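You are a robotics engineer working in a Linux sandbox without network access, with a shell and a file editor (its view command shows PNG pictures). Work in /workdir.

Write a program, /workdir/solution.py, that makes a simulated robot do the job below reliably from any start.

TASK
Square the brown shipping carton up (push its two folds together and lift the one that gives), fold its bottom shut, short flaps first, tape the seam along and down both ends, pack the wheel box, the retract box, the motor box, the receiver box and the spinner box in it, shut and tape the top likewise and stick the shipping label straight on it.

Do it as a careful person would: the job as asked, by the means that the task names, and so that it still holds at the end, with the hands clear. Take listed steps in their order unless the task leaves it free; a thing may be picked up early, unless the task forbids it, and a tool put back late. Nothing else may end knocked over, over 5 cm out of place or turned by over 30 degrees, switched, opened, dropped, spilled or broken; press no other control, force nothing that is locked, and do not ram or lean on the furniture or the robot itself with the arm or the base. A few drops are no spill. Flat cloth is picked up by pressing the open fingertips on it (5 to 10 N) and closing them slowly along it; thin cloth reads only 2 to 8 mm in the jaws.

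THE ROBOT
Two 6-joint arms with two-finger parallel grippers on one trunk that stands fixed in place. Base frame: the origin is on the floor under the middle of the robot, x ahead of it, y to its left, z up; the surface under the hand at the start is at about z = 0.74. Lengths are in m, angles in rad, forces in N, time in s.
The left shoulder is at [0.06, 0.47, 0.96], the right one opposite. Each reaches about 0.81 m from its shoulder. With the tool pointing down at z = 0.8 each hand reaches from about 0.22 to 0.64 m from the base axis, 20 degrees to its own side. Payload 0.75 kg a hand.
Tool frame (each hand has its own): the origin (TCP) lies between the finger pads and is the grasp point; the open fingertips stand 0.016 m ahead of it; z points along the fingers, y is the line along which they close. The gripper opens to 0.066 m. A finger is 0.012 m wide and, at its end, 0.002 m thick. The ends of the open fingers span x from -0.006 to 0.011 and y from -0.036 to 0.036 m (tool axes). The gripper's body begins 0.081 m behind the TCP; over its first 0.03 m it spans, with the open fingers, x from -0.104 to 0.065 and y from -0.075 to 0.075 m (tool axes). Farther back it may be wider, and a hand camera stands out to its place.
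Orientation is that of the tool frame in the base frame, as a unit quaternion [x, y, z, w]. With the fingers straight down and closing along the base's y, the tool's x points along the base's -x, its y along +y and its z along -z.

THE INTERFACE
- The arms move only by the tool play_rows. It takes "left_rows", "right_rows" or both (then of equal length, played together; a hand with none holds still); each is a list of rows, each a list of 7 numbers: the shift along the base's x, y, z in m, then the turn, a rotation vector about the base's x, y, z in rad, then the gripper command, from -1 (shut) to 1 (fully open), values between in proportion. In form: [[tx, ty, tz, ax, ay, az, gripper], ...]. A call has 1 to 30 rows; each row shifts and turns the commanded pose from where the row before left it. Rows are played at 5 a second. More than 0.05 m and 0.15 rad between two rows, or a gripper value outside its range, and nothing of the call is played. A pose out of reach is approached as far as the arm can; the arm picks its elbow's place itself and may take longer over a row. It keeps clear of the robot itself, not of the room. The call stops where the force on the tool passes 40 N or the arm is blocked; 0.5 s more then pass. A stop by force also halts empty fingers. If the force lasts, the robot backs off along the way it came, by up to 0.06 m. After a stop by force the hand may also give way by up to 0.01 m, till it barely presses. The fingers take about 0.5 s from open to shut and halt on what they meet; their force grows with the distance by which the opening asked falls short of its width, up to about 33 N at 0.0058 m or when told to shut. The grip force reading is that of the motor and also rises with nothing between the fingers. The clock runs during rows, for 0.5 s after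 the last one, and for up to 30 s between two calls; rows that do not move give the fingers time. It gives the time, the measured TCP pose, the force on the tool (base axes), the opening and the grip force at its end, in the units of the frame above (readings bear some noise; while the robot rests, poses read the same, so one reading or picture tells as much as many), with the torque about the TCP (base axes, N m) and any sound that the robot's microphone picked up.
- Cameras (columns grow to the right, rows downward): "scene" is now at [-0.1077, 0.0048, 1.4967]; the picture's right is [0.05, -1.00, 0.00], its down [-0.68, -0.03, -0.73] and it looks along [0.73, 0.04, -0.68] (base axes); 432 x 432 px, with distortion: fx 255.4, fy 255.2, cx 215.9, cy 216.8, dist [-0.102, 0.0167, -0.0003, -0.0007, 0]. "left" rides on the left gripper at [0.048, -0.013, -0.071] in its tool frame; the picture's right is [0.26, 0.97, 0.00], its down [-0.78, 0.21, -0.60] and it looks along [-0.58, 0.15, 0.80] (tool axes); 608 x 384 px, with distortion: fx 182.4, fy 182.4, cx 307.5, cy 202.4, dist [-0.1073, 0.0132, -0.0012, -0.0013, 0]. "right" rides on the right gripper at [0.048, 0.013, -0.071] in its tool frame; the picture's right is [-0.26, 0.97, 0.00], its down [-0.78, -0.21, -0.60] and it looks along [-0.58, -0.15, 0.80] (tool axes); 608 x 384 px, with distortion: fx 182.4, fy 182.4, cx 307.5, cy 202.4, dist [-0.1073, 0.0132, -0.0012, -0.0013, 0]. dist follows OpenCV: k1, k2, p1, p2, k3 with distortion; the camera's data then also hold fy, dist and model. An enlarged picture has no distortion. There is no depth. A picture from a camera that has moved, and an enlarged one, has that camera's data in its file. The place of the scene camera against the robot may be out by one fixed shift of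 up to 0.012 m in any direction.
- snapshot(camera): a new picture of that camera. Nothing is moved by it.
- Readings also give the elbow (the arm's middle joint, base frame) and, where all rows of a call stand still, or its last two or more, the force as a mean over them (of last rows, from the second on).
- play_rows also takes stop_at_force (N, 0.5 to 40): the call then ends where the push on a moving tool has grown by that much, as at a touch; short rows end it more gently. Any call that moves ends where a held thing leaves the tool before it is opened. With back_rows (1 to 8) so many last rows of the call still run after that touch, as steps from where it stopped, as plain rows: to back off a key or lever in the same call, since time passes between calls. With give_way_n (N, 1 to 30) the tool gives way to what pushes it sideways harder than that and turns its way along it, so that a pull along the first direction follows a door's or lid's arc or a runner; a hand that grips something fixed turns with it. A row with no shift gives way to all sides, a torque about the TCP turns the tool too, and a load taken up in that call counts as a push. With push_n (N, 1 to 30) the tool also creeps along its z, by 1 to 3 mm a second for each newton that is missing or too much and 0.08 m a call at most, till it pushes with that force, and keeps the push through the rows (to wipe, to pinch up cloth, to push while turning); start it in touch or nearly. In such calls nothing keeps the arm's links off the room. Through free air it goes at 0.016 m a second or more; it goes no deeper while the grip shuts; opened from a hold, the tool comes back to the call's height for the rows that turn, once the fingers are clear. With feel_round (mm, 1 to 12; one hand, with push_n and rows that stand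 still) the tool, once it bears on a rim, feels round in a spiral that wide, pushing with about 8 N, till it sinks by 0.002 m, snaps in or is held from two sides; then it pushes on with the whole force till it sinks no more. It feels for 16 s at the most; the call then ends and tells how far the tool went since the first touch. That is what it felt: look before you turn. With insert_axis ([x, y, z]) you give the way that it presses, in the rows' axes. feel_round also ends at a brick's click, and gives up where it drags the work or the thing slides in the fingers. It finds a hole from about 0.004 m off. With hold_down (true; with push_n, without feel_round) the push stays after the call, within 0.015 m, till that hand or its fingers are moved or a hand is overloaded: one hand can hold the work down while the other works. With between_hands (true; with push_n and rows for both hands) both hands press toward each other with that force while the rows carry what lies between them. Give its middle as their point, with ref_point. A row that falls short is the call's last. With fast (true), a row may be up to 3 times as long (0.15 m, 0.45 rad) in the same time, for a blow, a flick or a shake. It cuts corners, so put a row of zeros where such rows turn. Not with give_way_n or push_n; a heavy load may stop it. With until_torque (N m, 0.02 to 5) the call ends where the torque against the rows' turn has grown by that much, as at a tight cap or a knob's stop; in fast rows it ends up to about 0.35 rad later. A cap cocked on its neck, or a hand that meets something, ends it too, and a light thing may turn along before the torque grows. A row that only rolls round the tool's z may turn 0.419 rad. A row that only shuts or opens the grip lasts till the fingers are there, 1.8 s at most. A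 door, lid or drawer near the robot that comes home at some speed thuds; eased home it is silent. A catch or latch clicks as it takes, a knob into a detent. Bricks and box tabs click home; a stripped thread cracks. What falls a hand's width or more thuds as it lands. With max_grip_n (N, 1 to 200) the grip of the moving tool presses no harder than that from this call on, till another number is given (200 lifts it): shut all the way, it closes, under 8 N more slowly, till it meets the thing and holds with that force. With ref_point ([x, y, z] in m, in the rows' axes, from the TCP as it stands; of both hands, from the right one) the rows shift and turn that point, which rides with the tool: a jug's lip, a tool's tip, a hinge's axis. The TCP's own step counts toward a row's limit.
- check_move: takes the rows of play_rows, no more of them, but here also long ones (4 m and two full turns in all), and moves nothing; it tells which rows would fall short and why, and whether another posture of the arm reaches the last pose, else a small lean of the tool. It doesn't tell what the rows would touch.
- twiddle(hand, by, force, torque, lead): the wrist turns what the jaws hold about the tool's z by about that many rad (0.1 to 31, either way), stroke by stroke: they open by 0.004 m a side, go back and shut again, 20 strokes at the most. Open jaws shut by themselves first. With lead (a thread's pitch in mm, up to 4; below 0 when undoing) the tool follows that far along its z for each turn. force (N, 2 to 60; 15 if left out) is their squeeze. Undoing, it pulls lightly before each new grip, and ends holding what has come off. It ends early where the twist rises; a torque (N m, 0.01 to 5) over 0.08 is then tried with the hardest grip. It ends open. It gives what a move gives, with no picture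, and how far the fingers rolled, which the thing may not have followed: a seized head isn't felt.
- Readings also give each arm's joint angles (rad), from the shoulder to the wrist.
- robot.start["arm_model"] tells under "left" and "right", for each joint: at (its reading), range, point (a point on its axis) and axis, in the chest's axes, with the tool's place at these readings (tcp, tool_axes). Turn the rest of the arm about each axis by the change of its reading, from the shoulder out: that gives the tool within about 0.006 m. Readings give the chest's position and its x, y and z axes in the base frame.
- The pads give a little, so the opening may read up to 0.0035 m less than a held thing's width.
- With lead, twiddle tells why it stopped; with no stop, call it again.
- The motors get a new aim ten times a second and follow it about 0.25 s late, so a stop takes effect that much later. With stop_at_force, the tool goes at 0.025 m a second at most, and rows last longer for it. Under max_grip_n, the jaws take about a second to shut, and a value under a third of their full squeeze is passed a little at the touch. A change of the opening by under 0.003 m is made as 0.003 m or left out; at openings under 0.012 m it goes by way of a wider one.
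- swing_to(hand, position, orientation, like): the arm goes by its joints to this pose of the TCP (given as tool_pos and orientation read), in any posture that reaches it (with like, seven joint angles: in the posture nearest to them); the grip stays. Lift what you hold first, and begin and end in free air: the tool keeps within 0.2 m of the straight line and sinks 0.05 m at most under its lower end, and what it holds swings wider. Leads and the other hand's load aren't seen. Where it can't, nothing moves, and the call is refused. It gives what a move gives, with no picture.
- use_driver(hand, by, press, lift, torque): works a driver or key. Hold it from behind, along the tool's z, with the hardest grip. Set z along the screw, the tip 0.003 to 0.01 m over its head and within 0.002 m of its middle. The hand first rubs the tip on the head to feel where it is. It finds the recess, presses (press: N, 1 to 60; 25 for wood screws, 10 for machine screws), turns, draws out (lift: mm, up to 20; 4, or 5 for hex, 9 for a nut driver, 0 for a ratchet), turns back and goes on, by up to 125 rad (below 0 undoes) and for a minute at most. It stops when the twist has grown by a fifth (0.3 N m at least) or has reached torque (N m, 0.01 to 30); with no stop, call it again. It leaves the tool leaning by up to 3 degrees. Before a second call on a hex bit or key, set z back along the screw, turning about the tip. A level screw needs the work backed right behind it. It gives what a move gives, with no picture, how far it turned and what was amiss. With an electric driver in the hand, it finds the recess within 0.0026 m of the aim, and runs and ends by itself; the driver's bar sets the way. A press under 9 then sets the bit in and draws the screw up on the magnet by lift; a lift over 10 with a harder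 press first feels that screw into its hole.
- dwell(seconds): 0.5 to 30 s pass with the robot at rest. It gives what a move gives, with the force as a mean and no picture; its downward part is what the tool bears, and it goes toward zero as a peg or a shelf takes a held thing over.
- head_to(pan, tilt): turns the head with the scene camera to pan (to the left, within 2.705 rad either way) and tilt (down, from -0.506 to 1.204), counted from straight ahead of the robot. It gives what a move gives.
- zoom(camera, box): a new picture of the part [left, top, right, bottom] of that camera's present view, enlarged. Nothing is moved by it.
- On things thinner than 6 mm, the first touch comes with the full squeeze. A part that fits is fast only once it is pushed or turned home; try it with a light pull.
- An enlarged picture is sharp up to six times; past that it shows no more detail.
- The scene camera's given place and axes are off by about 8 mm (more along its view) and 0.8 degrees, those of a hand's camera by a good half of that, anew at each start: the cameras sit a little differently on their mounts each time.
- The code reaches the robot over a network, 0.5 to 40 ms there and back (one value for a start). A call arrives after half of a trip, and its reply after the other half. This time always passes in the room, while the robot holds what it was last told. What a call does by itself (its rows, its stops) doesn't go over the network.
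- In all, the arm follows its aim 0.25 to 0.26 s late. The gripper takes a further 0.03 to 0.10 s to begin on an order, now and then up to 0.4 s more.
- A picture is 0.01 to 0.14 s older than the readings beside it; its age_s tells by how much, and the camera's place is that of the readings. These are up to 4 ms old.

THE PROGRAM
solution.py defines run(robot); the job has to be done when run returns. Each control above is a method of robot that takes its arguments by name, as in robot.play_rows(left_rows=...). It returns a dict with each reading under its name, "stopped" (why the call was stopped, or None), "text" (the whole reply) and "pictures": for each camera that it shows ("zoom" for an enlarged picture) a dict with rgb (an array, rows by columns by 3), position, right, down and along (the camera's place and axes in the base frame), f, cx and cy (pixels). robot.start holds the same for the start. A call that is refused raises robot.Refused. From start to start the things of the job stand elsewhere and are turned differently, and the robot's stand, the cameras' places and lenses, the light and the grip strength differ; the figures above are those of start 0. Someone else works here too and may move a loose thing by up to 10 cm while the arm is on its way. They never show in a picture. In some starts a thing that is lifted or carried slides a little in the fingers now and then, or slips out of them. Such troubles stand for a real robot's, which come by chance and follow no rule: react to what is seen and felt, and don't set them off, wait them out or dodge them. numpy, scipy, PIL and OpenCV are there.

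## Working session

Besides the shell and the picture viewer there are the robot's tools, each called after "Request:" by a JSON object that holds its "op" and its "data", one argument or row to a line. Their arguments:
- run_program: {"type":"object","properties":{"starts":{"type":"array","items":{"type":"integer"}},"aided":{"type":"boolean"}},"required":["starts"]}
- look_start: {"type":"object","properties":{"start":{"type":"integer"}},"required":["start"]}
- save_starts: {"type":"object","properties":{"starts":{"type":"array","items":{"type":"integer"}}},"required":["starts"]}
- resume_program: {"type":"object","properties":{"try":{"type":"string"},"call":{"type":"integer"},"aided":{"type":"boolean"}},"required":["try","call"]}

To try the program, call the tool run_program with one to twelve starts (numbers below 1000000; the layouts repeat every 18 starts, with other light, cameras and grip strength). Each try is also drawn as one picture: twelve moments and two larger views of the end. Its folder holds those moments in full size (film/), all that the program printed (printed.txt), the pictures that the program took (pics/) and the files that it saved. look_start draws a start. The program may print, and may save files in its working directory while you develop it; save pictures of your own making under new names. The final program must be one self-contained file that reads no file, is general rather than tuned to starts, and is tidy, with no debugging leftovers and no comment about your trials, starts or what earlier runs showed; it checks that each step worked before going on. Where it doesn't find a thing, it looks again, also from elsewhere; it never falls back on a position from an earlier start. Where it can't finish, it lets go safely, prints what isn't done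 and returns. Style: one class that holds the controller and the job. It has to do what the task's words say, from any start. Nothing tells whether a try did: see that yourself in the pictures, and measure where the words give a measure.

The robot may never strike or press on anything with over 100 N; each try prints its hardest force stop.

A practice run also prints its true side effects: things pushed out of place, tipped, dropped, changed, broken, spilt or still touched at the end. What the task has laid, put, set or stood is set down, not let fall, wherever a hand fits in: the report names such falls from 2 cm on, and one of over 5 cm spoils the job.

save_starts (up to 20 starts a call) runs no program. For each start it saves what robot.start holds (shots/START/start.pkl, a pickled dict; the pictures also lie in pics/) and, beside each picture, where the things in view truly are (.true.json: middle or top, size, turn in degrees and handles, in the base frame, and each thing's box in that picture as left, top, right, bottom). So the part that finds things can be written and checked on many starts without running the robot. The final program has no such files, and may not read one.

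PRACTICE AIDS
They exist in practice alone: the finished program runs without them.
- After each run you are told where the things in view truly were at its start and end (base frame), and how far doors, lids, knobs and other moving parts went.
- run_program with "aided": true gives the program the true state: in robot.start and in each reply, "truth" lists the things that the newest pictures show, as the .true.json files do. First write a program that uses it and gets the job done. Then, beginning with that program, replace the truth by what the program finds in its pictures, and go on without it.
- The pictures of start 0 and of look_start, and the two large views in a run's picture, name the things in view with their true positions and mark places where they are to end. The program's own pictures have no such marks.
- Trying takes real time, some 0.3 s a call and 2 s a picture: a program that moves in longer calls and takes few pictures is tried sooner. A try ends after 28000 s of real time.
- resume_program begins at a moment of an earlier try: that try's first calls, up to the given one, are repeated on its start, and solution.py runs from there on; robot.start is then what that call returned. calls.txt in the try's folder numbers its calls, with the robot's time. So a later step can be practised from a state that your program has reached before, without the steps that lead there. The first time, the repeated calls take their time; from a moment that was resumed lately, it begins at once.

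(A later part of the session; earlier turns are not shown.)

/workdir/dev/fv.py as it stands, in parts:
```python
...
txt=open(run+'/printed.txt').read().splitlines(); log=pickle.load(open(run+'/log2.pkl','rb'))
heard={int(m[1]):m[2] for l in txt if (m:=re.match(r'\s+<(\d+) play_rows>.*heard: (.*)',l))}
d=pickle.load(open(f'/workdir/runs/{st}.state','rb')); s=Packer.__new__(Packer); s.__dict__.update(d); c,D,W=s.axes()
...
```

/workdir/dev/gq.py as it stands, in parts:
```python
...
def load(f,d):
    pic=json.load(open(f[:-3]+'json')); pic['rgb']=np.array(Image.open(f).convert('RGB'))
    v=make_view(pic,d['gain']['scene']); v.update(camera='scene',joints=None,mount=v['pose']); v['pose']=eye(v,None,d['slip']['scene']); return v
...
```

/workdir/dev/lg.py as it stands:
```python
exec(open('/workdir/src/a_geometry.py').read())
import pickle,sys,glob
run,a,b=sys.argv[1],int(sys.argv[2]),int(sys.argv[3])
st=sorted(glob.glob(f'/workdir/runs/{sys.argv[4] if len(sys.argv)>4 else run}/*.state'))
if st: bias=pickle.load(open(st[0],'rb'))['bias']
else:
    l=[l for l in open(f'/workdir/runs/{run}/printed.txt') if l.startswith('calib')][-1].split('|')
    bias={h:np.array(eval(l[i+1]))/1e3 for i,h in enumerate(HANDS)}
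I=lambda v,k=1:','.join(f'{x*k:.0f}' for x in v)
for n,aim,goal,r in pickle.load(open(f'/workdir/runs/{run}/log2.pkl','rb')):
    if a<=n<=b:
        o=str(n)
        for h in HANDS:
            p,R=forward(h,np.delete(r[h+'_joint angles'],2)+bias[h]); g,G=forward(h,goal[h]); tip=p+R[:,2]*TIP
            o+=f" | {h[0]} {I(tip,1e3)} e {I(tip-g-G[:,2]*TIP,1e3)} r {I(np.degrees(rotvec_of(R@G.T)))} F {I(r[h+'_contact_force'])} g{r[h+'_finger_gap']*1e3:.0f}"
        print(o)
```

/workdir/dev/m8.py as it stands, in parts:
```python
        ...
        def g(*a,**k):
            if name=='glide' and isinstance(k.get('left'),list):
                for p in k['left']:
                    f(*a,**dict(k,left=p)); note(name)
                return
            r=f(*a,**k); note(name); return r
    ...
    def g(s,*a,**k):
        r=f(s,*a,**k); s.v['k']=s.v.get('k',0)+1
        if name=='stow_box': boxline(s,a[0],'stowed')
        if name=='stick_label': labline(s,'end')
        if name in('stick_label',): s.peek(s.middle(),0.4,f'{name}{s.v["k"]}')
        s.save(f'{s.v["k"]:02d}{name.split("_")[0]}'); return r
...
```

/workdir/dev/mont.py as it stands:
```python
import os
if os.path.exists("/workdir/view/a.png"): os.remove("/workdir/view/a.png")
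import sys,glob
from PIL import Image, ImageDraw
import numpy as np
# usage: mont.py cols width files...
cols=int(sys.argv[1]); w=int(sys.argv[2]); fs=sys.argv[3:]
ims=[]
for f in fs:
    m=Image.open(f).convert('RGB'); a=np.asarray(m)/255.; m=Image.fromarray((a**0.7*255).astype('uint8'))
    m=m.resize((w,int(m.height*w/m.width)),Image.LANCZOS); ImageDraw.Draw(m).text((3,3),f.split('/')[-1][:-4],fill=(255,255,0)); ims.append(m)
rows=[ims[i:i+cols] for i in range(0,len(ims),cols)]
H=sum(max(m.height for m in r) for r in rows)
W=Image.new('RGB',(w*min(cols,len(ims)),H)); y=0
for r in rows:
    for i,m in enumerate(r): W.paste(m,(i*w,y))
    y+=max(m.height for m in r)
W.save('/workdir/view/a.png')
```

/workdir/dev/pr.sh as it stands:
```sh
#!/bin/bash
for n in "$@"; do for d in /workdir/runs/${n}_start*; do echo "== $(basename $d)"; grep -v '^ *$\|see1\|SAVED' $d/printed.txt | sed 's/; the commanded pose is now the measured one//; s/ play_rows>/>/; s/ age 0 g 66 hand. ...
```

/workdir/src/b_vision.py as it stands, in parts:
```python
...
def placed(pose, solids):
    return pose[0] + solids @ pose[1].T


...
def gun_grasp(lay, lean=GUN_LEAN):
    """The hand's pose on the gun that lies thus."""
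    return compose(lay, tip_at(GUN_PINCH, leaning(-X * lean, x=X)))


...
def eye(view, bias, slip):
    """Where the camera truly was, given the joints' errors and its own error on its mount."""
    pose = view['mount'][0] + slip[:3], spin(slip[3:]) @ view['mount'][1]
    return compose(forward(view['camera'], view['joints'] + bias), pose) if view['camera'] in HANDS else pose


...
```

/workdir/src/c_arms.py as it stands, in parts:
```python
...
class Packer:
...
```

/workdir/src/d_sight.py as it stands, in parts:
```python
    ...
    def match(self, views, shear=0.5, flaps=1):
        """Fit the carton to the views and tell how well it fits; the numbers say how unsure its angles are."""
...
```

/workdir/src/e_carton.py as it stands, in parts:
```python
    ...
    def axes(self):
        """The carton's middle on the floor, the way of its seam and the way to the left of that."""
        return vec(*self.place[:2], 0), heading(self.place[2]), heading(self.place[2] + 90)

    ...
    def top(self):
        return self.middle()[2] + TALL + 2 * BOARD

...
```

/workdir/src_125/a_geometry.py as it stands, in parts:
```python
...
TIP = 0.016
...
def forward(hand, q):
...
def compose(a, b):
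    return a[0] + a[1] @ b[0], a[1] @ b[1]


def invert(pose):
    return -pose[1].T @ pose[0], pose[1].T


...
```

```bash
cd /workdir; cat src/f_tape.py; sed -n '/SAVED 21/,$p' runs/133_start106/printed.txt | sed 's/; the commanded pose is now the measured one//; s/ play_rows>/>/' | awk '/heard: rip(, rip)*$/{printf "r";next}{print}' | grep -v 'see1' | cut -c1-150 | head -120
```

```text
    # Tape

    def fit_gun(self, camera, x, y, yaws, faces=(False, True)):
        """Pose of the tape gun that lies on the table with its roll near x, y; None if it is not seen there."""
        def fitted(plate_up):
            def pose_of(place):
                R = turn(Z, place[2]) @ turn(X, 180 * plate_up)
                return vec(*place[:2], TABLE + 0.029) - R @ ROLL, R

            place, quality = self.locate(gun_layers(plate_up), [view], pose_of, [vec(x, y, yaw) for yaw in yaws],
                                         vec(0.02, 0.02, 20), dark=-1 if camera == 'scene' else 0)
            return quality, pose_of(place)

        view = self.look(camera, vec(x, y, TABLE), 0.5)
        quality, lay = max(map(fitted, faces), key=lambda found: found[0])
        return lay if quality > 0.45 else None

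    def find_gun(self):
        self.park('left')
        for camera in ('scene', 'left'):
            spots = self.patches(self.look(camera), 'gun', TABLE + 0.05, 0.035)[:4]
            for x, y in sorted(spots, key=lambda spot: -spot[1]):
                if lay := self.fit_gun(camera, x, y, range(0, 360, 45)):
                    return lay
        raise RuntimeError('the tape gun is not found')

    def grip_gun(self, upright=False):
        """Grip the gun where it lies, and give its pose."""
        def grasp():
            clear_of_trunk = np.clip(500 * (placed(lay, GUN_PINCH)[0] - 0.275), -12, 12)
            pose = gun_grasp(face_up(lay), clear_of_trunk if upright or cramped(lay) else GUN_LEAN)
            return nudged(pose, vec(-0.012, 0, 0, 0, 0, np.pi)) if overturned(lay) else pose

        for _ in range(4):
            lay = self.find_gun()
            self.jaws['left'] = 0.7
            self.travel(left=shifted(grasp(), Z * 0.1))
            last, lay = lay, lay if overturned(lay) else self.fit_gun('left', *placed(lay, ROLL)[:2], [bearing(lay[1] @ X)], [False])
            if lay and alike(lay, last) and self.pinch_gun(grasp()):
                return lay
        raise RuntimeError('the tape gun cannot be gripped')

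    def pinch_gun(self, grasp):
        for shift, rise in ((0.03, 0.045), (0.015, 0)):
            self.glide(shift, left=shifted(grasp, Z * rise))
            self.settle('left')
        self.grip(5, left=-1)
        self.relax('left')
        if self.holds_gun():
            return True
        self.release_gun()
        return False

    def holds_gun(self):
        return 0.014 < self.gap('left') < 0.03

    def release_gun(self):
        self.grip(left=0.7)
        self.relax('left')
        self.glide(left=[shifted(self.target('left'), Z * rise) for rise in (0.03, 0.15)])

    def slide_gun(self, lay, goal):
        """Sideways first, so as to pass between the carton and the label's feeder."""
        end = compose(compose(goal, invert(lay)), self.target('left'))
        self.glide(0.012, {'left': Z * 2}, left=[shifted(end, X * (self.target('left')[0] - end[0])), end, end])
        self.release_gun()

    def right_gun(self, lay):
        """Let the overturned gun swivel in the fingers till it hangs from its tail, turn it round and lay it down again."""
        grasp = tail_grasp(lay, 0, side=-1)
        self.travel(left=shifted(grasp, Z * 0.1))
        if self.pinch_gun(grasp):
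            self.glide(0.02, left=[shifted(tail_grasp(lay, angle, side=-1), Z * rise) for angle, rise in ((25, 0), (50, 0.01), (75, 0.06))])
            self.grip(5, most=8, left=-1)
            self.grip(left=-1)
            self.travel(left=shifted(tail_grasp(lay, 75), Z * 0.06))
            self.glide(0.015, left=[shifted(tail_grasp(lay, 75, GUN_LEAN), Z * 0.05)]
                       + [tail_grasp(lay, *tilts) for tilts in ((70, GUN_LEAN), (55, GUN_LEAN), (40, 30), (20, 15), (0, 0))])
            self.release_gun()

    def restore_gun(self):
        """Slide the gun to its place; if it lies on the wrong face, to where there is room to turn it over."""
        lay = self.grip_gun(upright=True)
        goal = shifted(self.gun_home, X * (0.55 - self.gun_home[0][0]) * overturned(lay))
        self.slide_gun(face_up(lay), goal)
        if overturned(lay):
            self.right_gun(goal)

    def take_gun(self):
        """Lift the gun; one that lies too near the trunk for the leaning hand is slid forward first."""
        lay = self.grip_gun()
        self.gun_home = self.gun_home or lay
        if cramped(lay):
            self.slide_gun(lay, shifted(lay, X * (0.39 - placed(lay, GUN_PINCH)[0])))
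            lay = self.grip_gun()
        self.gun_place, self.gun = lay, compose(invert(gun_grasp(lay)), lay)
        self.glide(left=self.gun_path())

    def gun_path(self, least=0.0):
        """From the table till the gun hangs, at least this high: the handle rises first, so that its weight does not twist it."""
        p, R = self.gun_place
        return [gun_grasp((p + vec((x - p[0]) * share, 0, max(rise, least)), R @ turn(Y, angle)))
                for angle, x, share, rise in ((20, 0.57, 0.4, 0.012), (40, 0.535, 0.8, 0.025), (60, 0.465, 1, 0.045), (70, 0.375, 1, 0.12))]

    def return_gun(self):
        """Lay the gun down, with room for it to have swung in the fingers, and see that it lies as it did before."""
        self.relax('left')
        if self.gun and self.holds_gun():
            self.travel(left=self.gun_path()[-1])
            self.glide(left=self.gun_path(0.065)[::-1] + [shifted(gun_grasp(self.gun_place), Z * rise) for rise in (0.04, 0.012)])
            self.settle('left', within=0.004, tries=1)
            self.gun = None
            self.glide(0.006, {'left': -Z * 2}, left=gun_grasp(self.gun_place))
            self.release_gun()
        self.gun = None
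        self.insist(self.restore_gun, lambda: alike(self.find_gun(), self.gun_home), 'the tape gun is not back in its place')
        self.gun_home = None

    def feel_gun(self):
        """Show the gun to the scene camera to see how it sits in the fingers."""
        def pose_of(x):
            return compose(self.gun, (pad + x[:3] - spin(x[3:]) @ pad, spin(x[3:])))

        self.travel(left=self.roller(0.08, 0.93 - self.top(), 48, 0.2))
        self.settle('left', within=0.004)
        hand, pad = self.pose('left'), invert(self.gun)[0]
        view = self.look('scene', placed(compose(hand, self.gun), ROLL), 0.45)
        x, quality = self.locate(gun_layers(), [view], lambda x: compose(hand, pose_of(x)),
                                 [vec(slid, 0, 0, 0, twist, 0) for slid in (0, 0.02) for twist in (-0.15, 0, 0.15)],
                                 vec(0.008, 0.0005, 0.005, 0.005, 0.12, 0.005))
        if quality < 0.4 or not self.holds_gun():
            raise RuntimeError('the tape gun is not in the hand')
        self.gun = pose_of(x)

    def roller(self, along, rise, slope, aside=0.0):
        """The left hand's pose for the roller along the seam and over the top, the handle at a slope to the seam."""
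        c, d, W = self.axes()
        spot = c + d * along + W * aside + Z * (self.top() + rise)
        slopes, most = (slope - np.arange(12), 0.588) if slope > 75 else (slope + np.arange(6), 0.598)
        poses = [compose((spot, frame(W, x=-d * cos(a) - Z * sin(a))), invert(self.gun)) for a in slopes]
        return next((pose for pose in poses if stretch('left', pose) < most), poses[-1])

    def side_hold(self, rise):
        c, d, W = self.axes()
        way = heading(self.place[2] - 115)
        return tip_at(c - d * 0.02 - W * 0.065 + Z * (self.top() + rise), leaning(way * 35, x=-way), 0.003)

    def roller_place(self):
        """How far the roller is along the seam and over the top, in mm."""
        c, d, W = self.axes()
        at = placed(self.pose('left'), self.gun[0]) - c
        return vec(at @ d, at[2] - self.top()) * 1000

    def roll(self, *marks, bearing_on=None):
        """Lead the roller through marks of place along and up (mm), slope, and push along and up.

        Where it bears on a wall (0) or on the top (1), that part of its place is taken as felt, so that the push is true.
        """
        d = self.axes()[1]
        for *place, slope, onward, upward in marks:
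            if bearing_on is not None:
                place[bearing_on] += np.clip(self.roller_place() - place, -20, 20)[bearing_on]
            self.glide(0.01, {'left': d * onward + Z * upward}, left=self.roller(*vec(*place) / 1000, slope))
        return self.roller_place()

    def tape_near_end(self):
        """Roll up the near wall and set the roller down just beyond the edge, for the tape bridges only a short gap."""
        self.glide(left=[self.roller(*mark) for mark in ((-0.1, 0.02, 85, 0.19), (-0.17, 0, 95, 0.12), (-0.16, -0.025, 104), (-0.15, -0.04, 111))])
        self.settle('left', tries=2)
        self.heard = ''
        self.roll((-136, -40, 112, 3, 0))
        wall = self.roll((-136, -40, 112, 4, 0), bearing_on=0)[0]
        self.roll((wall, -20, 110, 4, 1), (wall, -5, 108, 4, 1))
        if 'rip' not in self.heard:
            self.glide(left=self.roller(-0.16, 0, 104))
            raise RuntimeError('the tape does not take hold on the near wall')
        for rise in (28, 40):
            self.roll((wall, rise - 18, 106, 3.5, 1), (wall, rise - 7, 104, 3, 1), (-103, rise, 102, 0.5, 1), (-103, 25, 102, 0, 0))
            self.settle('left', within=0.003, tries=2)
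            along, over = self.roll((-103, 10, 102, 0, -5))
            self.relax('left')
            if along > -121 and over > -8:
                return
        raise RuntimeError('the roller does not get over the near edge')

    def tape_along(self):
        """The roller holds the flaps from here on, so the right hand makes way and holds the carton at its side."""
        self.relax('right')
        self.glide(right=self.seam_hold(0.03))
        self.jaws['right'] = -1
        self.glide(right=[self.side_hold(0.03), self.side_hold(0.008)])
        self.settle('right')
        self.glide(0.01, {'right': -Z * 10}, right=self.side_hold(0))
        self.roll((-85, 10, 100, 1, -7), (-45, 10, 90, 1, -7), (30, 10, 75, 1, -7), (95, 10, 50, 1, -7), bearing_on=1)

    def tape_far_end(self):
        """Roll on till the roller sinks over the far edge, then down the wall, and tilt the gun till its blade cuts."""
        level = self.roll((110, 10, 42, 1, -6), bearing_on=1)[1]
        for out in range(122, 141, 6):
            if self.roll((out, level, 37, 1, -5))[1] < level - 4:
                break
        for out, down in ((140, -20), (148, -25), (155, -30)):
            if self.roll((out, 2, 32, 0, -2), (out, down, 24, 0, 0))[1] < -5:
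                self.roll((136, down, 20, -3, 0))
                if self.roll((136, down - 2, 20, -3, 0), (136, -32, 18, -3, 0), bearing_on=0)[1] < -18:
                    break
        else:
            raise RuntimeError('the roller does not get down the far wall')
        self.strips.append('snap' not in self.heard)
        self.heard = ''
        for rise in (-38, -46):
            if 'snap' not in self.heard:
                self.roll((136, rise, 18, -3, 0), bearing_on=0)
        wall, rise = self.roller_place()
        for slope in range(24, 73, 6):
            if self.heard.rfind('snap') <= self.heard.rfind('rip'):
                self.roll((wall, rise, slope, -2 - slope / 12, 0))
        self.roll((170, -45, 45, 0, 0))
        self.glide(0.015, left=self.roller(0.17, 0.03, 65))
        self.glide(left=self.roller(0.12, 0.03, 75, 0.17))

    def tape_seam(self):
        """Tape the held flaps: up the near wall, along the seam and down the far wall."""
        self.bring_to_tape_place()
        self.hold_long_flaps()
        self.take_gun()
        self.feel_gun()
        self.tape_near_end()
        self.tape_along()
        self.tape_far_end()
        self.rise(self.top() + 0.06, 'right')
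        self.park('right')
        self.return_gun()
        self.survey(flaps=15)

    def tape_shows(self, view, marks):
        """Whether the tape, which is redder than the board, is seen at these places along the seam and over the top."""
        def redness(*asides):
            pixels = project(view, line + W * vec(*asides)[:, None, None])
            return np.median(sample(view['rgb'][..., 0], pixels) / (sample(view['rgb'][..., 1], pixels) + 0.001), axis=0)

        c, d, W = self.axes()
        line = np.array([c + d * along + Z * (self.top() + rise) for along, rise in marks])
        return redness(-0.008, 0, 0.008) > 1.04 * redness(-0.06, -0.05, 0.05, 0.06)

    def taped(self):
        """Whether the long flaps lie shut under a whole strip, or two, that covers the seam and goes down both walls."""
        if self.upper[::2].min() < 80 or not (any(self.strips) or len(self.strips) > 1):
            return False
        c, d, W = self.axes()
        near, far = ([(side * (LONG + BOARD), -down) for down in (0.012, 0.02, 0.028)] for side in (-1, 1))
        seam = [(along, 0) for along in np.linspace(-0.112, 0.104, 25)]
        self.travel(left=(c + d * 0.22 + W * 0.02 + Z * (self.top() + 0.03), leaning(W * 15, x=d)))
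        behind = self.look('left', c + d * LONG + Z * (self.top() - 0.03), 0.2)
        self.park('left')
        return self.tape_shows(behind, far).all() and self.tape_shows(self.look('scene', self.middle(), 0.4), seam + near).all()

    def seal(self):
        self.insist(self.tape_seam, self.taped, 'the seam is not taped')
        self.strips = []
SAVED 21hold 648 t 739
  <665> stopped in row 7 (left hand): the held thing left the tool
Trouble: a move was cut short (stopped in row 7 (left hand): the held thing left the tool).
   [696] f213 see3 q0.87 364,59,41,87 u 53,90,55,91: kbf=90 ktf=51 ftf=53 lbf=90 ltf=89 lw=92 in 361,58,748 yaw 41
   both_held True [0.82, 0.88, 0.95] across -3
SAVED 22hold 708 t 802
  <719> stopped in row 5 (left hand): the held thing left the tool
Trouble: a move was cut short (stopped in row 5 (left hand): the held thing left the tool).
   [734] f238 see3 q0.86 365,60,42,87 u 53,91,56,91: kbf=90 ktf=52 ftf=53 lbf=90 ltf=89 lw=92 in 362,59,748 yaw 42
   both_held True [0.75, 0.83, 0.9] across -4
SAVED 23hold 746 t 843
rrrrrrr  <820> heard: snap
   [853] f269 see3 q0.87 322,16,43,89 u 90,94,87,88: ktf=86 ftf=86 lbf=90 ltf=90 lw=92 rtf=91
SAVED 24tape 853 t 989
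   tape far .........######## ... [True]
   [867] f271 see3 q0.86 368,50,47,88 u 93,95,87,87: kbf=90 ktf=86 ftf=86 lbf=90 ltf=90 lw=92 in 364,51,748 yaw 47
   both_held True [0.8, 0.85, 0.93] across -4
SAVED 25hold 879 t 1027
rr  <917> heard: snap
   [957] f288 see3 q0.90 319,-0,51,89 u 89,89,87,90: ktf=85 ftf=86 lbf=90 ltf=90 lw=92 rtf=90 true 316,3,792 yaw 49
SAVED 26tape 957 t 1141
   tape far .........######## ... [True, False]
   [971] f290 see3 q0.82 370,49,49,89 u 92,90,87,90: kbf=90 ktf=85 ftf=86 lbf=90 ltf=90 lw=92 in 366,50,748 yaw 50
   [982] f292 see3 q0.86 373,51,49,88 u 94,90,86,90: kbf=90 ktf=85 ftf=86 lbf=90 ltf=90 lw=92 in 369,52,748 yaw 49
   both_held True [0.82, 0.83, 0.92] across -6
SAVED 27hold 994 t 1201
rr  <1031> heard: snap
   [1069] f309 see3 q0.92 319,-0,52,89 u 90,88,87,90: ktf=85 ftf=86 lbf=90 ltf=90 lw=92 rtf=90 true 316,3,792 yaw 52
SAVED 28tape 1069 t 1316
   tape far .#.......######## ... [True, False, False]
Trouble: the seam is not taped.
   [1081] f320 see3 q0.88 318,-0,52,90 u 88,87,87,86: ktf=85 ftf=86 lbf=90 ltf=90 lw=92 rtf=90 true 316,3,792 yaw 52
   tape far .........######## ... [True, False, False]
   [1095] f322 see3 q0.84 374,47,48,89 u 90,88,86,87: kbf=90 ktf=85 ftf=86 lbf=90 ltf=90 lw=92 in 370,48,748 yaw 48
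   both_held True [0.8, 0.86, 0.91] across -4
SAVED 29hold 1107 t 1364
rr  <1159> heard: snap
   [1198] f343 see3 q0.89 319,-12,51,89 u 89,89,86,90: ktf=84 ftf=86 ltf=90 lw=92 rtf=90 true 316,-10,792 yaw 50
SAVED 30tape 1198 t 1497
   tape far .........######## #.. [True, False, False, False]
   [1212] f345 see3 q0.84 369,48,49,89 u 90,89,86,90: kbf=90 ktf=84 ftf=86 lbf=90 ltf=90 lw=92 in 366,49,748 yaw 49
   both_held True [0.79, 0.86, 0.91] across -8
SAVED 31hold 1224 t 1536
rr  <1262> heard: snap
   [1301] f362 see3 q0.89 318,-6,52,89 u 90,91,85,90: ktf=84 ftf=86 ltf=90 lw=92 rtf=90 true 316,-4,792 yaw 51
SAVED 32tape 1301 t 1650
   tape far .........######## ... [True, False, False, False, False]
   [1315] f364 see3 q0.84 369,48,49,89 u 93,92,85,90: kbf=90 ktf=84 ftf=86 lbf=90 ltf=90 lw=92 in 366,48,748 yaw 49
   both_held True [0.81, 0.85, 0.9] across -5
SAVED 33hold 1327 t 1689
Trouble: the tape does not take hold on the near wall.
GAVE UP
                                                                                                                                                      
```

```bash
cd /workdir; ls runs/133_start106/tape*; python3 dev/mont.py 4 390 runs/133_start106/tape8*.jpg runs/133_start106/tape13*.jpg runs/133_start106/film/0[6-9]*.png runs/133_start106/film/1*.png; cat dev/fv.py | head -20; python3 dev/fv.py 133_start106 750 830 133_start106/23hold | cut -c1-150
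```

```text
runs/133_start106/tape1072.jpg
runs/133_start106/tape1084.jpg
runs/133_start106/tape1201.jpg
runs/133_start106/tape1304.jpg
runs/133_start106/tape285.jpg
runs/133_start106/tape286.jpg
runs/133_start106/tape856.jpg
runs/133_start106/tape960.jpg
import glob,pickle,sys,os,re
exec(''.join(open(f).read() for f in sorted(glob.glob('/workdir/src/[a-y]_*.py'))))
G=invert(gun_grasp((np.zeros(3),np.eye(3))))
run='/workdir/runs/'+sys.argv[1]; a,b=int(sys.argv[2]),int(sys.argv[3]); st=sys.argv[4]
txt=open(run+'/printed.txt').read().splitlines(); log=pickle.load(open(run+'/log2.pkl','rb'))
heard={int(m[1]):m[2] for l in txt if (m:=re.match(r'\s+<(\d+) play_rows>.*heard: (.*)',l))}
d=pickle.load(open(f'/workdir/runs/{st}.state','rb')); s=Packer.__new__(Packer); s.__dict__.update(d); c,D,W=s.axes()
for n,aim,goal,r in log:
    if a<=n<=b:
        P=forward('left',np.delete(r['left_joint angles'],2)+d['bias']['left']); g=compose(P,G); p=g[0]-c; h=-g[1][:,0]; phi=np.degrees(np.arctan2(h[2],h@D))
        e=g[0]-compose(forward('left',goal['left']),G)[0]; F=np.array(r['left_contact_force'])
        print(n,f"{p@D*1e3:.0f},{(p[2]-s.top())*1e3:.0f} w{p@W*1e3:.0f} /{phi:.0f} e {e@D*1e3:.0f},{e[2]*1e3:.0f} F {F@D:.0f},{F[2]:.0f} gap {r['left_finger_gap']*1e3:.1f} G{r['left_grip_force']:.0f}",heard.get(n,''))
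750 272,-85 w54 /144 e 0,-7 F 0,4 gap 55.7 G0 
752 273,-139 w54 /144 e -1,-6 F 0,3 gap 55.7 G0 
753 274,-139 w55 /144 e -0,-6 F 0,-6 gap 55.7 G0 
754 274,-134 w53 /144 e 0,-2 F 0,-6 gap 55.7 G0 
755 274,-180 w53 /144 e -0,-3 F 1,4 gap 55.7 G0 
756 276,-181 w55 /145 e 2,-3 F 1,-5 gap 55.7 G0 
757 277,-175 w50 /145 e 2,3 F 0,-5 gap 55.7 G0 
758 274,-175 w49 /145 e -1,2 F 0,2 gap 55.7 G0 
759 273,-179 w51 /144 e -2,-1 F 0,3 gap 55.7 G0 
760 272,-179 w51 /144 e -2,-1 F 0,3 gap 21.6 G25 
761 291,-179 w32 /144 e -5,-1 F -5,13 gap 21.8 G25 
762 295,-185 w38 /144 e -1,-8 F -2,3 gap 55.7 G0 
763 295,-36 w38 /144 e -0,-9 F 2,-5 gap 55.7 G0 
764 312,76 w356 /127 e -1,-4 F 1,-5 gap 65.8 G0 
767 306,13 w25 /179 e 2,-6 F 0,3 gap 55.7 G0 
769 305,-42 w26 /179 e 1,-7 F 0,3 gap 55.7 G0 
770 303,-37 w24 /180 e -1,-2 F 1,-4 gap 55.7 G0 
771 302,-35 w22 /-180 e -2,1 F -0,-5 gap 55.7 G0 
772 303,-81 w22 /-180 e -1,-0 F -1,4 gap 55.7 G0 
773 303,-80 w21 /-180 e -1,-0 F -0,5 gap 21.6 G25 
774 152,34 w163 /106 e -1,-6 F 1,-8 gap 21.6 G25 
775 80,76 w203 /48 e -0,-5 F 5,-3 gap 21.6 G25 
776 79,80 w201 /48 e -1,-0 F 4,-4 gap 21.6 G25 
778 -146,-35 w33 /112 e -0,-8 F 10,-5 gap 21.6 G25 
779 -144,-27 w28 /112 e 2,-0 F 7,-6 gap 21.6 G25 
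780 -147,-27 w24 /112 e -1,-0 F -6,-1 gap 21.6 G25 
781 -128,-33 w30 /114 e 4,-6 F -16,-4 gap 22.1 G25 rip
782 -119,-31 w30 /114 e 9,-4 F -16,-5 gap 22.8 G25 
783 -110,-10 w30 /112 e 8,-2 F -14,-4 gap 22.8 G25 rip
784 -108,5 w31 /111 e 9,-3 F -6,-8 gap 22.8 G25 
785 -104,19 w30 /109 e 13,-4 F -7,-7 gap 23.0 G25 
786 -84,35 w21 /109 e 32,2 F -4,-6 gap 21.8 G25 
787 -89,38 w23 /105 e 8,-2 F -8,-1 gap 21.6 G26 
788 -96,35 w27 /104 e 2,-2 F -7,-2 gap 21.6 G24 
789 -98,34 w27 /103 e -1,-3 F -9,-0 gap 21.6 G25 
790 -97,38 w27 /103 e 0,1 F -7,-3 gap 21.6 G25 
791 -101,23 w27 /103 e -4,1 F -2,4 gap 21.8 G25 
792 -101,22 w27 /103 e -4,-0 F -3,3 gap 21.6 G25 
793 -100,20 w28 /103 e -3,-2 F -2,3 gap 21.6 G26 
794 -100,20 w28 /103 e -3,-2 F -1,3 gap 21.6 G25 
795 -100,20 w28 /103 e -3,-2 F -2,3 gap 21.6 G25 
796 -100,20 w28 /103 e -3,-2 F -0,1 gap 21.6 G25 
797 -100,20 w28 /103 e -3,-2 F -1,2 gap 21.6 G25 
798 -100,20 w28 /103 e -3,-2 F -1,2 gap 21.6 G25 
799 -69,12 w31 /103 e 9,-8 F -7,6 gap 22.1 G25 rip
800 -25,9 w30 /94 e 11,-1 F -4,10 gap 22.8 G25 rip, rip
801 40,12 w24 /76 e -1,6 F -2,13 gap 21.8 G25 rip
802 106,1 w31 /49 e -2,-6 F -6,4 gap 23.0 G25 rip, rip
803 116,-2 w26 /40 e -7,-1 F -7,6 gap 23.3 G25 
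804 131,-5 w27 /36 e -5,-1 F -8,5 gap 23.3 G25 rip
805 140,-3 w28 /37 e -1,-0 F -8,3 gap 23.3 G25 
806 146,-6 w29 /36 e -1,-3 F -9,5 gap 23.5 G25 
807 168,-27 w33 /40 e 15,-24 F -9,-6 gap 22.1 G25 
808 155,-17 w36 /34 e 2,-17 F -9,-3 gap 22.1 G25 
809 151,-34 w34 /25 e -2,-10 F -13,-2 gap 22.1 G25 
810 133,-31 w36 /19 e -16,-7 F -10,-2 gap 22.1 G25 
811 114,-38 w35 /19 e -18,-12 F 12,-8 gap 22.1 G24 
812 114,-42 w36 /18 e -14,-6 F -9,-1 gap 22.1 G25 
813 114,-44 w34 /18 e -15,-2 F -1,-5 gap 22.1 G25 
814 114,-56 w35 /17 e -15,-5 F -9,-2 gap 22.1 G26 
815 91,-63 w37 /22 e -23,-9 F 12,-10 gap 22.1 G25 
816 87,-60 w39 /28 e -27,-7 F 11,-10 gap 22.1 G25 
817 81,-58 w39 /34 e -33,-6 F 10,-8 gap 22.1 G25 
818 77,-56 w41 /40 e -36,-6 F 10,-7 gap 22.1 G25 
819 68,-55 w41 /45 e -45,-6 F 8,-7 gap 22.1 G25 
820 70,-53 w43 /51 e -44,-5 F 9,-5 gap 22.1 G25 snap
821 181,-56 w37 /45 e -2,-13 F -10,-4 gap 22.1 G25 
822 180,20 w31 /65 e -2,-16 F 3,-7 gap 22.1 G25 
823 134,33 w198 /76 e 3,-5 F 6,-1 gap 22.1 G25 
824 134,32 w199 /76 e 3,-6 F 5,-1 gap 22.1 G25 
825 133,31 w200 /76 e 2,-7 F 4,-3 gap 22.1 G25 
826 154,33 w164 /106 e 1,-7 F -3,-8 gap 22.1 G25 
827 309,-69 w25 /-180 e 5,-0 F -0,1 gap 21.8 G25 
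828 306,-71 w25 /-180 e 2,-2 F 0,-8 gap 21.8 G25 
829 304,-85 w26 /179 e -0,-4 F -2,18 gap 21.6 G25 
830 302,-91 w26 /179 e -2,-10 F -1,4 gap 55.7 G0 
```

View /workdir/view/a.png

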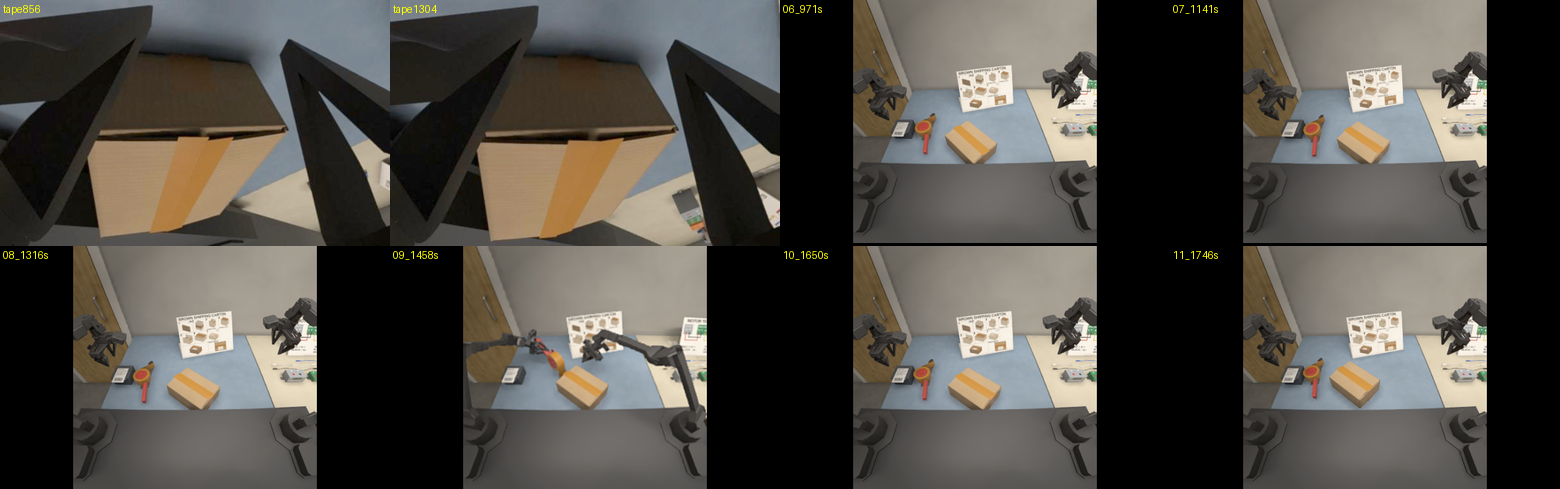

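```bash
cd /workdir; cat > dev/fw.py <<'E'
# far-end summary of every taping: roller trace, right hand, rips
import glob,pickle,sys,os,re
exec(''.join(open(f).read() for f in sorted(glob.glob('/workdir/src/[a-y]_*.py'))))
G=invert(gun_grasp((np.zeros(3),np.eye(3))))
for run in sum((sorted(glob.glob(f'/workdir/runs/{a}*')) for a in sys.argv[1:]),[]):
    txt=open(run+'/printed.txt').read().splitlines()
    try: log=pickle.load(open(run+'/log2.pkl','rb'))
    except: continue
    heard={int(m[1]):m[2] for l in txt if (m:=re.match(r'\s+<(\d+) play_rows>.*heard: (.*)',l))}
    sv=[(l.split()[1],int(l.split()[2])) for l in txt if l.startswith('SAVED')]
    for (st,a),(nx,b) in zip(sv,sv[1:]):
        if 'hold' not in st or 'tape' not in nx: continue
        d=pickle.load(open(f'{run}/{st}.state','rb')); s=Packer.__new__(Packer); s.__dict__.update(d); c,D,W=s.axes()
        e=pickle.load(open(f'{run}/{nx}.state','rb')); moved=(e['place'][:2]-d['place'][:2])@D[:2]
        o=''; on=False; rh=''
        for n,aim,goal,r in log:
            if a<=n<=b:
                P=forward('left',np.delete(r['left_joint angles'],2)+d['bias']['left']); g=compose(P,G); p=g[0]-c; h=-g[1][:,0]; phi=np.degrees(np.arctan2(h[2],h@D))
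                if abs(p@W)<0.06 and 0.09<p@D<0.2 and phi<44 and not on and r['left_finger_gap']<0.03 and phi>20:
                    on=True; Q=forward('right',np.delete(r['right_joint angles'],2)+d['bias']['right']); t=placed(Q,Z*TIP)-c
                    rh=f"R {t@D*1e3:.0f},{t@W*1e3:.0f},{(t[2]-s.top())*1e3:.0f} Fz {r['right_contact_force'][2]:.0f} G{r['left_grip_force']:.0f} w{p@W*1e3:.0f}"
                if on:
                    hd=heard.get(n,''); o+=f" {p@D*1e3:.0f},{(p[2]-s.top())*1e3:.0f}"+'r'*hd.count('rip')+'S'*hd.count('snap')
                    if phi>27 and 'fin' in locals() and fin: break
                    fin=phi<21 or ('fin' in locals() and fin)
        fin=False
        print(run.split('start')[1],st,f'mv{moved*1e3:.0f}',rh,'|',o[:150])
E
python3 dev/fw.py 133_start
```

```text
100 10hold mv-0 R -22,-68,0 Fz 15 G33 w13 |  115,-0r 130,-2 152,-14 152,-7 146,-21 139,-21r 136,-29 136,-36 135,-40r 136,-42 132,-46 128,-44
100 21hold mv1 R -23,-68,-2 Fz 15 G33 w11 |  121,-1r 133,-2 155,-13 153,-12 147,-27 140,-29r 138,-36 137,-40r 137,-40 136,-53rS 132,-56 129,-54
101 10hold mv2 R -22,-68,1 Fz 19 G30 w-7 |  116,2r 126,2 137,-0 153,-19 146,-8 140,-23 136,-24r 134,-29 133,-35r 133,-39 132,-51 130,-53 124,-52
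101 21hold mv-0 R -23,-69,-2 Fz 14 G30 w7 |  118,4r 136,1 148,-15 148,-8 143,-23 137,-23r 134,-31 130,-35r 129,-39 130,-48rS 123,-51 121,-50r
102 10hold mv4 R -23,-67,1 Fz 18 G32 w12 |  116,5r 130,4 150,-14 150,-5 145,-22 139,-22r 138,-30 137,-32 137,-35r 137,-47 134,-50 132,-47
102 21hold mv1 R -23,-66,-1 Fz 13 G33 w7 |  111,-1r 125,-1 128,-1 149,-22 143,-6 138,-20 134,-21r 132,-29 130,-32 129,-35r 130,-46rS 125,-48 121,-47
103 10hold mv1 R -24,-69,-1 Fz 14 G33 w1 |  116,4r 143,-13 147,-6 143,-21 136,-19r 134,-28r 133,-33 133,-37r 133,-47 130,-48 128,-46
103 21hold mv1 R -24,-68,-4 Fz 14 G33 w9 |  117,3r 140,-7 147,-4 141,-19 136,-19r 135,-27r 133,-30 133,-33 133,-43r 126,-44rS 123,-42
104 10hold mv3 R -23,-67,1 Fz 18 G23 w31 |  119,0 133,-2r 138,-1 143,-2 168,-23 154,-3 151,-17 143,-20r 140,-26 139,-32r 140,-36 140,-44 138,-51 136,-50
104 21hold mv0 R -22,-69,-2 Fz 18 G23 w28 |  119,-2 133,-4r 138,-4 151,-9 152,-2 147,-18 141,-18r 136,-26 136,-31 136,-36 135,-46rS 132,-49 128,-47
105 09hold mv-1 R -24,-68,-2 Fz 11 G33 w24 |  124,8 148,-4 154,-2 151,-18 143,-20 140,-28 139,-32 139,-36 138,-46 134,-49 129,-46
105 11hold mv1 R -24,-68,-2 Fz 12 G33 w12 |  124,5 152,-12 157,-9 151,-23 137,-22r 135,-32 134,-36r 133,-40 133,-45 128,-46 126,-43
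105 22hold mv-1 R -24,-68,-4 Fz 14 G34 w14 |  118,5r 147,-13 149,-2 145,-18 139,-18r 135,-26 135,-28 134,-30 132,-45rrS 127,-46 124,-45
106 10hold mv-0 R -22,-69,1 Fz 16 G25 w33 |  120,5r 132,3 146,-1 150,1 147,-14 140,-14r 138,-18 136,-29r 135,-36 134,-38 131,-42 130,-40
106 23hold mv-63 R 5,-81,42 Fz 1 G25 w26 |  116,-2 131,-5r 140,-3 146,-6 168,-27 155,-17 151,-34 133,-31 114,-38 114,-42 114,-44 114,-56 91,-63 87,-60
106 25hold mv-77 R 6,-81,50 Fz 1 G25 w33 |  112,2 127,-0 131,-0 143,-2 162,-23 151,-10 146,-25 129,-23 108,-29 109,-34 109,-35 109,-48 86,-53 78,-50 74,-48
106 27hold mv-86 R 8,-85,51 Fz -1 G25 w29 |  116,-0 130,-2 135,-2 164,-24 155,-19 148,-34 131,-33 110,-37 110,-42 111,-45 111,-58 86,-62 82,-60
106 29hold mv-85 R 8,-84,55 Fz -0 G25 w35 |  107,-0 119,-1 125,-1 135,-1 139,-3 145,-9 140,-24 125,-21 105,-26 105,-30 105,-39 105,-40 80,-44 74,-43 69,-41
106 31hold mv-81 R 7,-85,54 Fz -1 G25 w33 |  113,2 127,-1 137,-0 159,-26 150,-12 144,-26 127,-24 106,-30 106,-34 107,-35 108,-47 84,-50 79,-49
107 10hold mv5 R -24,-69,-0 Fz 13 G33 w0 |  113,1r 127,-0 151,-20 147,-12 141,-26 136,-25r 133,-31 133,-38 134,-38 132,-53r 131,-56 128,-55
107 22hold mv0 R -24,-69,-3 Fz 13 G33 w-9 |  112,-5r 136,-14 144,-17 138,-31 130,-28r 128,-36 126,-40 125,-45r 126,-52 121,-56rS 118,-53
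96 10hold mv0 R -23,-67,0 Fz 14 G32 w9 |  116,4r 138,-5 148,-5 143,-19 134,-17r 132,-26 131,-31 131,-36r 132,-46 128,-48 126,-47
96 21hold mv-0 R -23,-68,-3 Fz 19 G33 w15 |  114,4r 134,1 145,-15 146,-2 142,-18 136,-19r 133,-27 130,-31 130,-34r 130,-42 123,-45rS 121,-44
97 10hold mv2 R -23,-68,1 Fz 18 G33 w17 |  115,4r 127,3 146,-8 145,-6 142,-20 136,-21r 134,-29 132,-32 132,-34 132,-40r 128,-43 125,-42
98 10hold mv1 R -21,-68,2 Fz 18 G33 w28 |  119,5r 148,-12 155,-6 150,-23 139,-14r 136,-28 136,-36r 135,-37 135,-42 130,-46 128,-44
98 21hold mv-0 R -24,-68,-2 Fz 17 G33 w35 |  122,2r 146,-9 153,-4 149,-20 138,-19 136,-27r 134,-33r 134,-37 133,-47rS 127,-49 126,-48
99 10hold mv-0 R -21,-68,0 Fz 9 G21 w32 |  122,4r 134,2 155,-9 156,-5 149,-19 141,-19 138,-28r 135,-33r 134,-38 134,-45 132,-50 129,-48
99 21hold mv1 R -21,-69,-3 Fz 15 G21 w35 |  117,5r 130,4 134,2 149,-11 145,6 145,-10 138,-11r 133,-18 133,-23 132,-27r 131,-39rS 130,-40 126,-37
```

```bash
cd /workdir; python3 dev/lg.py 133_start106 646 750 | awk -F'|' '{print $1 "|" $3}' | awk '{k=$3 $5} k!=p{print} {p=k}' | cut -c1-70 | sed -n '1,60p' | awk 'NR%1==0' | head -50; grep -n 'aim\b' src/[d-y]*.py | head
```

```text
649 | r 392,82,851 e 2,-8,-5 r -1,2,-0 F -8,-10,16 g66
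```

```bash
cd /workdir; python3 dev/lg.py 133_start106 646 750 | awk -F'|' '{print $1 "|" $3}' | awk '$1==649||($1>=663&&$1<=672)||($1>=697&&$1<=708)||($1>=718&&$1<=724)||($1>=735&&$1<=748)' | cut -c1-70;  python3 dev/lg.py 133_start106 792 800 | awk -F'|' '{print $1 "|" $3}'
```

```text
649 | r 392,82,851 e 2,-8,-5 r -1,2,-0 F -8,-10,16 g66
663 | r 391,82,852 e 2,-7,-4 r -1,2,-0 F -5,-7,15 g66
664 | r 391,82,852 e 2,-7,-4 r -1,2,-0 F -4,-6,16 g66
665 | r 391,83,853 e 2,-6,-3 r -1,2,-0 F 7,7,5 g66
666 | r 392,83,853 e 2,-6,-3 r -1,2,-0 F 5,6,4 g66
667 | r 375,64,1066 e 10,7,19 r 2,0,-1 F 1,1,-4 g66
668 | r 339,-372,1077 e 9,8,33 r 3,-1,0 F 7,2,2 g66
669 | r 339,-373,1077 e 9,7,33 r 3,-1,0 F 5,2,1 g66
670 | r 338,-373,1078 e 8,7,34 r 3,-1,0 F 4,1,2 g66
697 | r 401,95,957 e 7,7,21 r 1,-2,-0 F -5,-8,1 g66
699 | r 397,90,937 e 3,3,0 r 0,-1,-0 F 6,10,-1 g66
700 | r 393,90,937 e -1,2,0 r 0,0,-0 F 3,6,-3 g66
701 | r 394,92,944 e 0,5,7 r 1,-0,0 F 6,11,-1 g66
702 | r 395,90,942 e 1,2,6 r 1,-0,-0 F 1,4,-2 g66
703 | r 397,89,910 e 1,2,14 r 1,-1,-0 F 0,1,3 g66
704 | r 392,82,878 e -3,-5,1 r -0,0,-1 F -0,1,7 g66
705 | r 387,84,853 e -2,-6,-2 r 1,3,-1 F -6,-9,8 g66
718 | r 388,83,853 e -1,-6,-3 r 1,3,-1 F -5,-6,9 g66
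719 | r 388,84,853 e -1,-5,-2 r 1,3,-1 F 6,6,3 g66
720 | r 388,84,854 e -1,-5,-2 r 1,3,-1 F -2,-2,3 g66
721 | r 379,71,1082 e 15,15,35 r 3,-0,-1 F 2,2,-3 g66
722 | r 342,-369,1094 e 12,11,50 r 5,-1,0 F 6,2,3 g66
723 | r 341,-369,1093 e 11,11,49 r 5,-1,0 F 6,2,3 g66
724 | r 341,-369,1093 e 11,11,49 r 5,-1,0 F 7,2,3 g66
735 | r 405,100,976 e 10,11,39 r 1,-3,-1 F -4,-9,0 g66
737 | r 404,101,960 e 9,12,23 r 3,-2,-1 F 5,12,-1 g66
738 | r 401,101,961 e 6,12,24 r 3,-2,0 F 3,8,-2 g66
739 | r 400,99,957 e 5,10,21 r 3,-1,0 F 5,10,-1 g66
740 | r 400,97,956 e 6,8,19 r 2,-1,-0 F 0,1,-3 g66
741 | r 402,96,928 e 6,8,31 r 3,-2,-0 F -0,1,4 g66
742 | r 398,85,891 e 2,-3,15 r 1,-1,-1 F 1,2,4 g66
743 | r 395,87,864 e 4,-3,8 r 3,2,-2 F -7,-9,5 g66
747 | r 395,88,864 e 4,-3,8 r 3,2,-2 F -6,-8,5 g66
792 | r 404,99,917 e 13,8,31 r 3,0,-2 F 2,3,-4 g66
793 | r 407,4,894 e 10,8,39 r -6,1,1 F 2,0,3 g0
794 | r 427,10,906 e 30,14,50 r -0,-7,4 F 9,9,-1 g0
795 | r 430,10,916 e 34,14,60 r 1,-9,5 F 8,8,-1 g0
796 | r 430,9,915 e 34,14,59 r 1,-10,5 F 8,7,0 g0
797 | r 429,9,915 e 32,13,59 r 1,-9,5 F -1,1,-2 g0
798 | r 426,3,895 e 29,8,47 r -1,-9,5 F 1,-0,2 g0
799 | r 426,3,894 e 29,8,46 r -1,-8,6 F -1,-0,3 g0
800 | r 425,3,893 e 28,7,45 r -1,-8,6 F 0,-0,2 g0
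```

```bash
cd /workdir; sed -n '/SAVED 19/,$p' runs/133_start97/printed.txt | sed 's/; the commanded pose is now the measured one//; s/ play_rows>/>/' | grep -v 'see1' | cut -c1-170 | head -40; sed -n '/def fold_top/,$p' src/g_pack.py; grep -n 'def ' src/e_carton.py | awk '{printf "%s%s ", $1, $3}'
```

```text
SAVED 19stow 529 t 609
  <532> stopped in row 4 (left hand): the force on the tool passed its limit at 40 N (the readings are from after the stop)
Trouble: a move was cut short (stopped in row 4 (left hand): the force on the tool passed its limit at 40 N (the readings are from after the stop)).
   [544] f177 see3 q0.84 387,73,40,89 u -14,1,-11,1: kbf=90 ktf=-11 lw=92 in 384,76,748 yaw 40
   [555] f179 see3 q0.83 369,62,44,88 u -13,1,-10,1: ktf=-11 lbf=90 lw=92 in 366,64,748 yaw 44
  <587> stopped in row 1 (right hand): the arm was blocked (hand on something outside)
Trouble: a move was cut short (stopped in row 1 (right hand): the arm was blocked (hand on something outside)).
   [599] f191 see3 q0.90 355,57,43,90 u -5,58,-13,92: ktf=-11 ftf=-7 lbf=90 ltf=56 lw=92 in 353,61,748 yaw 43
  <632> stopped in row 1 (right hand): the arm was blocked (hand on something outside)
Trouble: a move was cut short (stopped in row 1 (right hand): the arm was blocked (hand on something outside)).
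   [644] f203 see3 q0.84 339,61,38,94 u 4,58,-13,92: ktf=-11 lbf=90 ltf=87 lw=88 rtf=75
  <650> stopped in row 3 (left hand): the force on the tool passed its limit at 40 N (the readings are from after the stop)
Trouble: a move was cut short (stopped in row 3 (left hand): the force on the tool passed its limit at 40 N (the readings are from after the stop)).
GAVE UP
                                                                                                                                                                          
4:axes(self): 8:near(self, 11:insist(self, 19:hover(self, 27:slide_flat(self, 29:spots(place): 32:ways(): 35:tips(place, 48:pop_open(self, 53:tips(shear, 62:squeeze(force, 67:gives(): 105:leave_folds(self): 117:stand_up(self): 122:grasp(depth, 127:tipped(angle, 154:twist_square(self): 159:grasps(place, 181:square_up(self): 198:on_flap(self, 205:start_short_flaps(self): 207:pads(angle, 223:short_flap_tips(self, 230:fold_short_flaps(self): 247:carry(self, 249:grasp(place, 268:long_flap_tips(self, 275:flare_long_flaps(self): 277:tips(angle, 290:flare(self): 294:fold_long_flaps(self, 295:tips(angle, 306:leave_long_flaps(self): 316:crease_long_flaps(self): 325:fold_top(self): 327:far(angle, 331:tips(angle, 356:seam_hold(self, 361:top(self): 364:hold_long_flaps(self): 382:both_held(self): 390:corner_tips(self, 398:slide_by_corners(self, 399:tips(gap=0.0, 413:roll_over(self): 415:squeeze(place, 442:turn_over(self): 
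```

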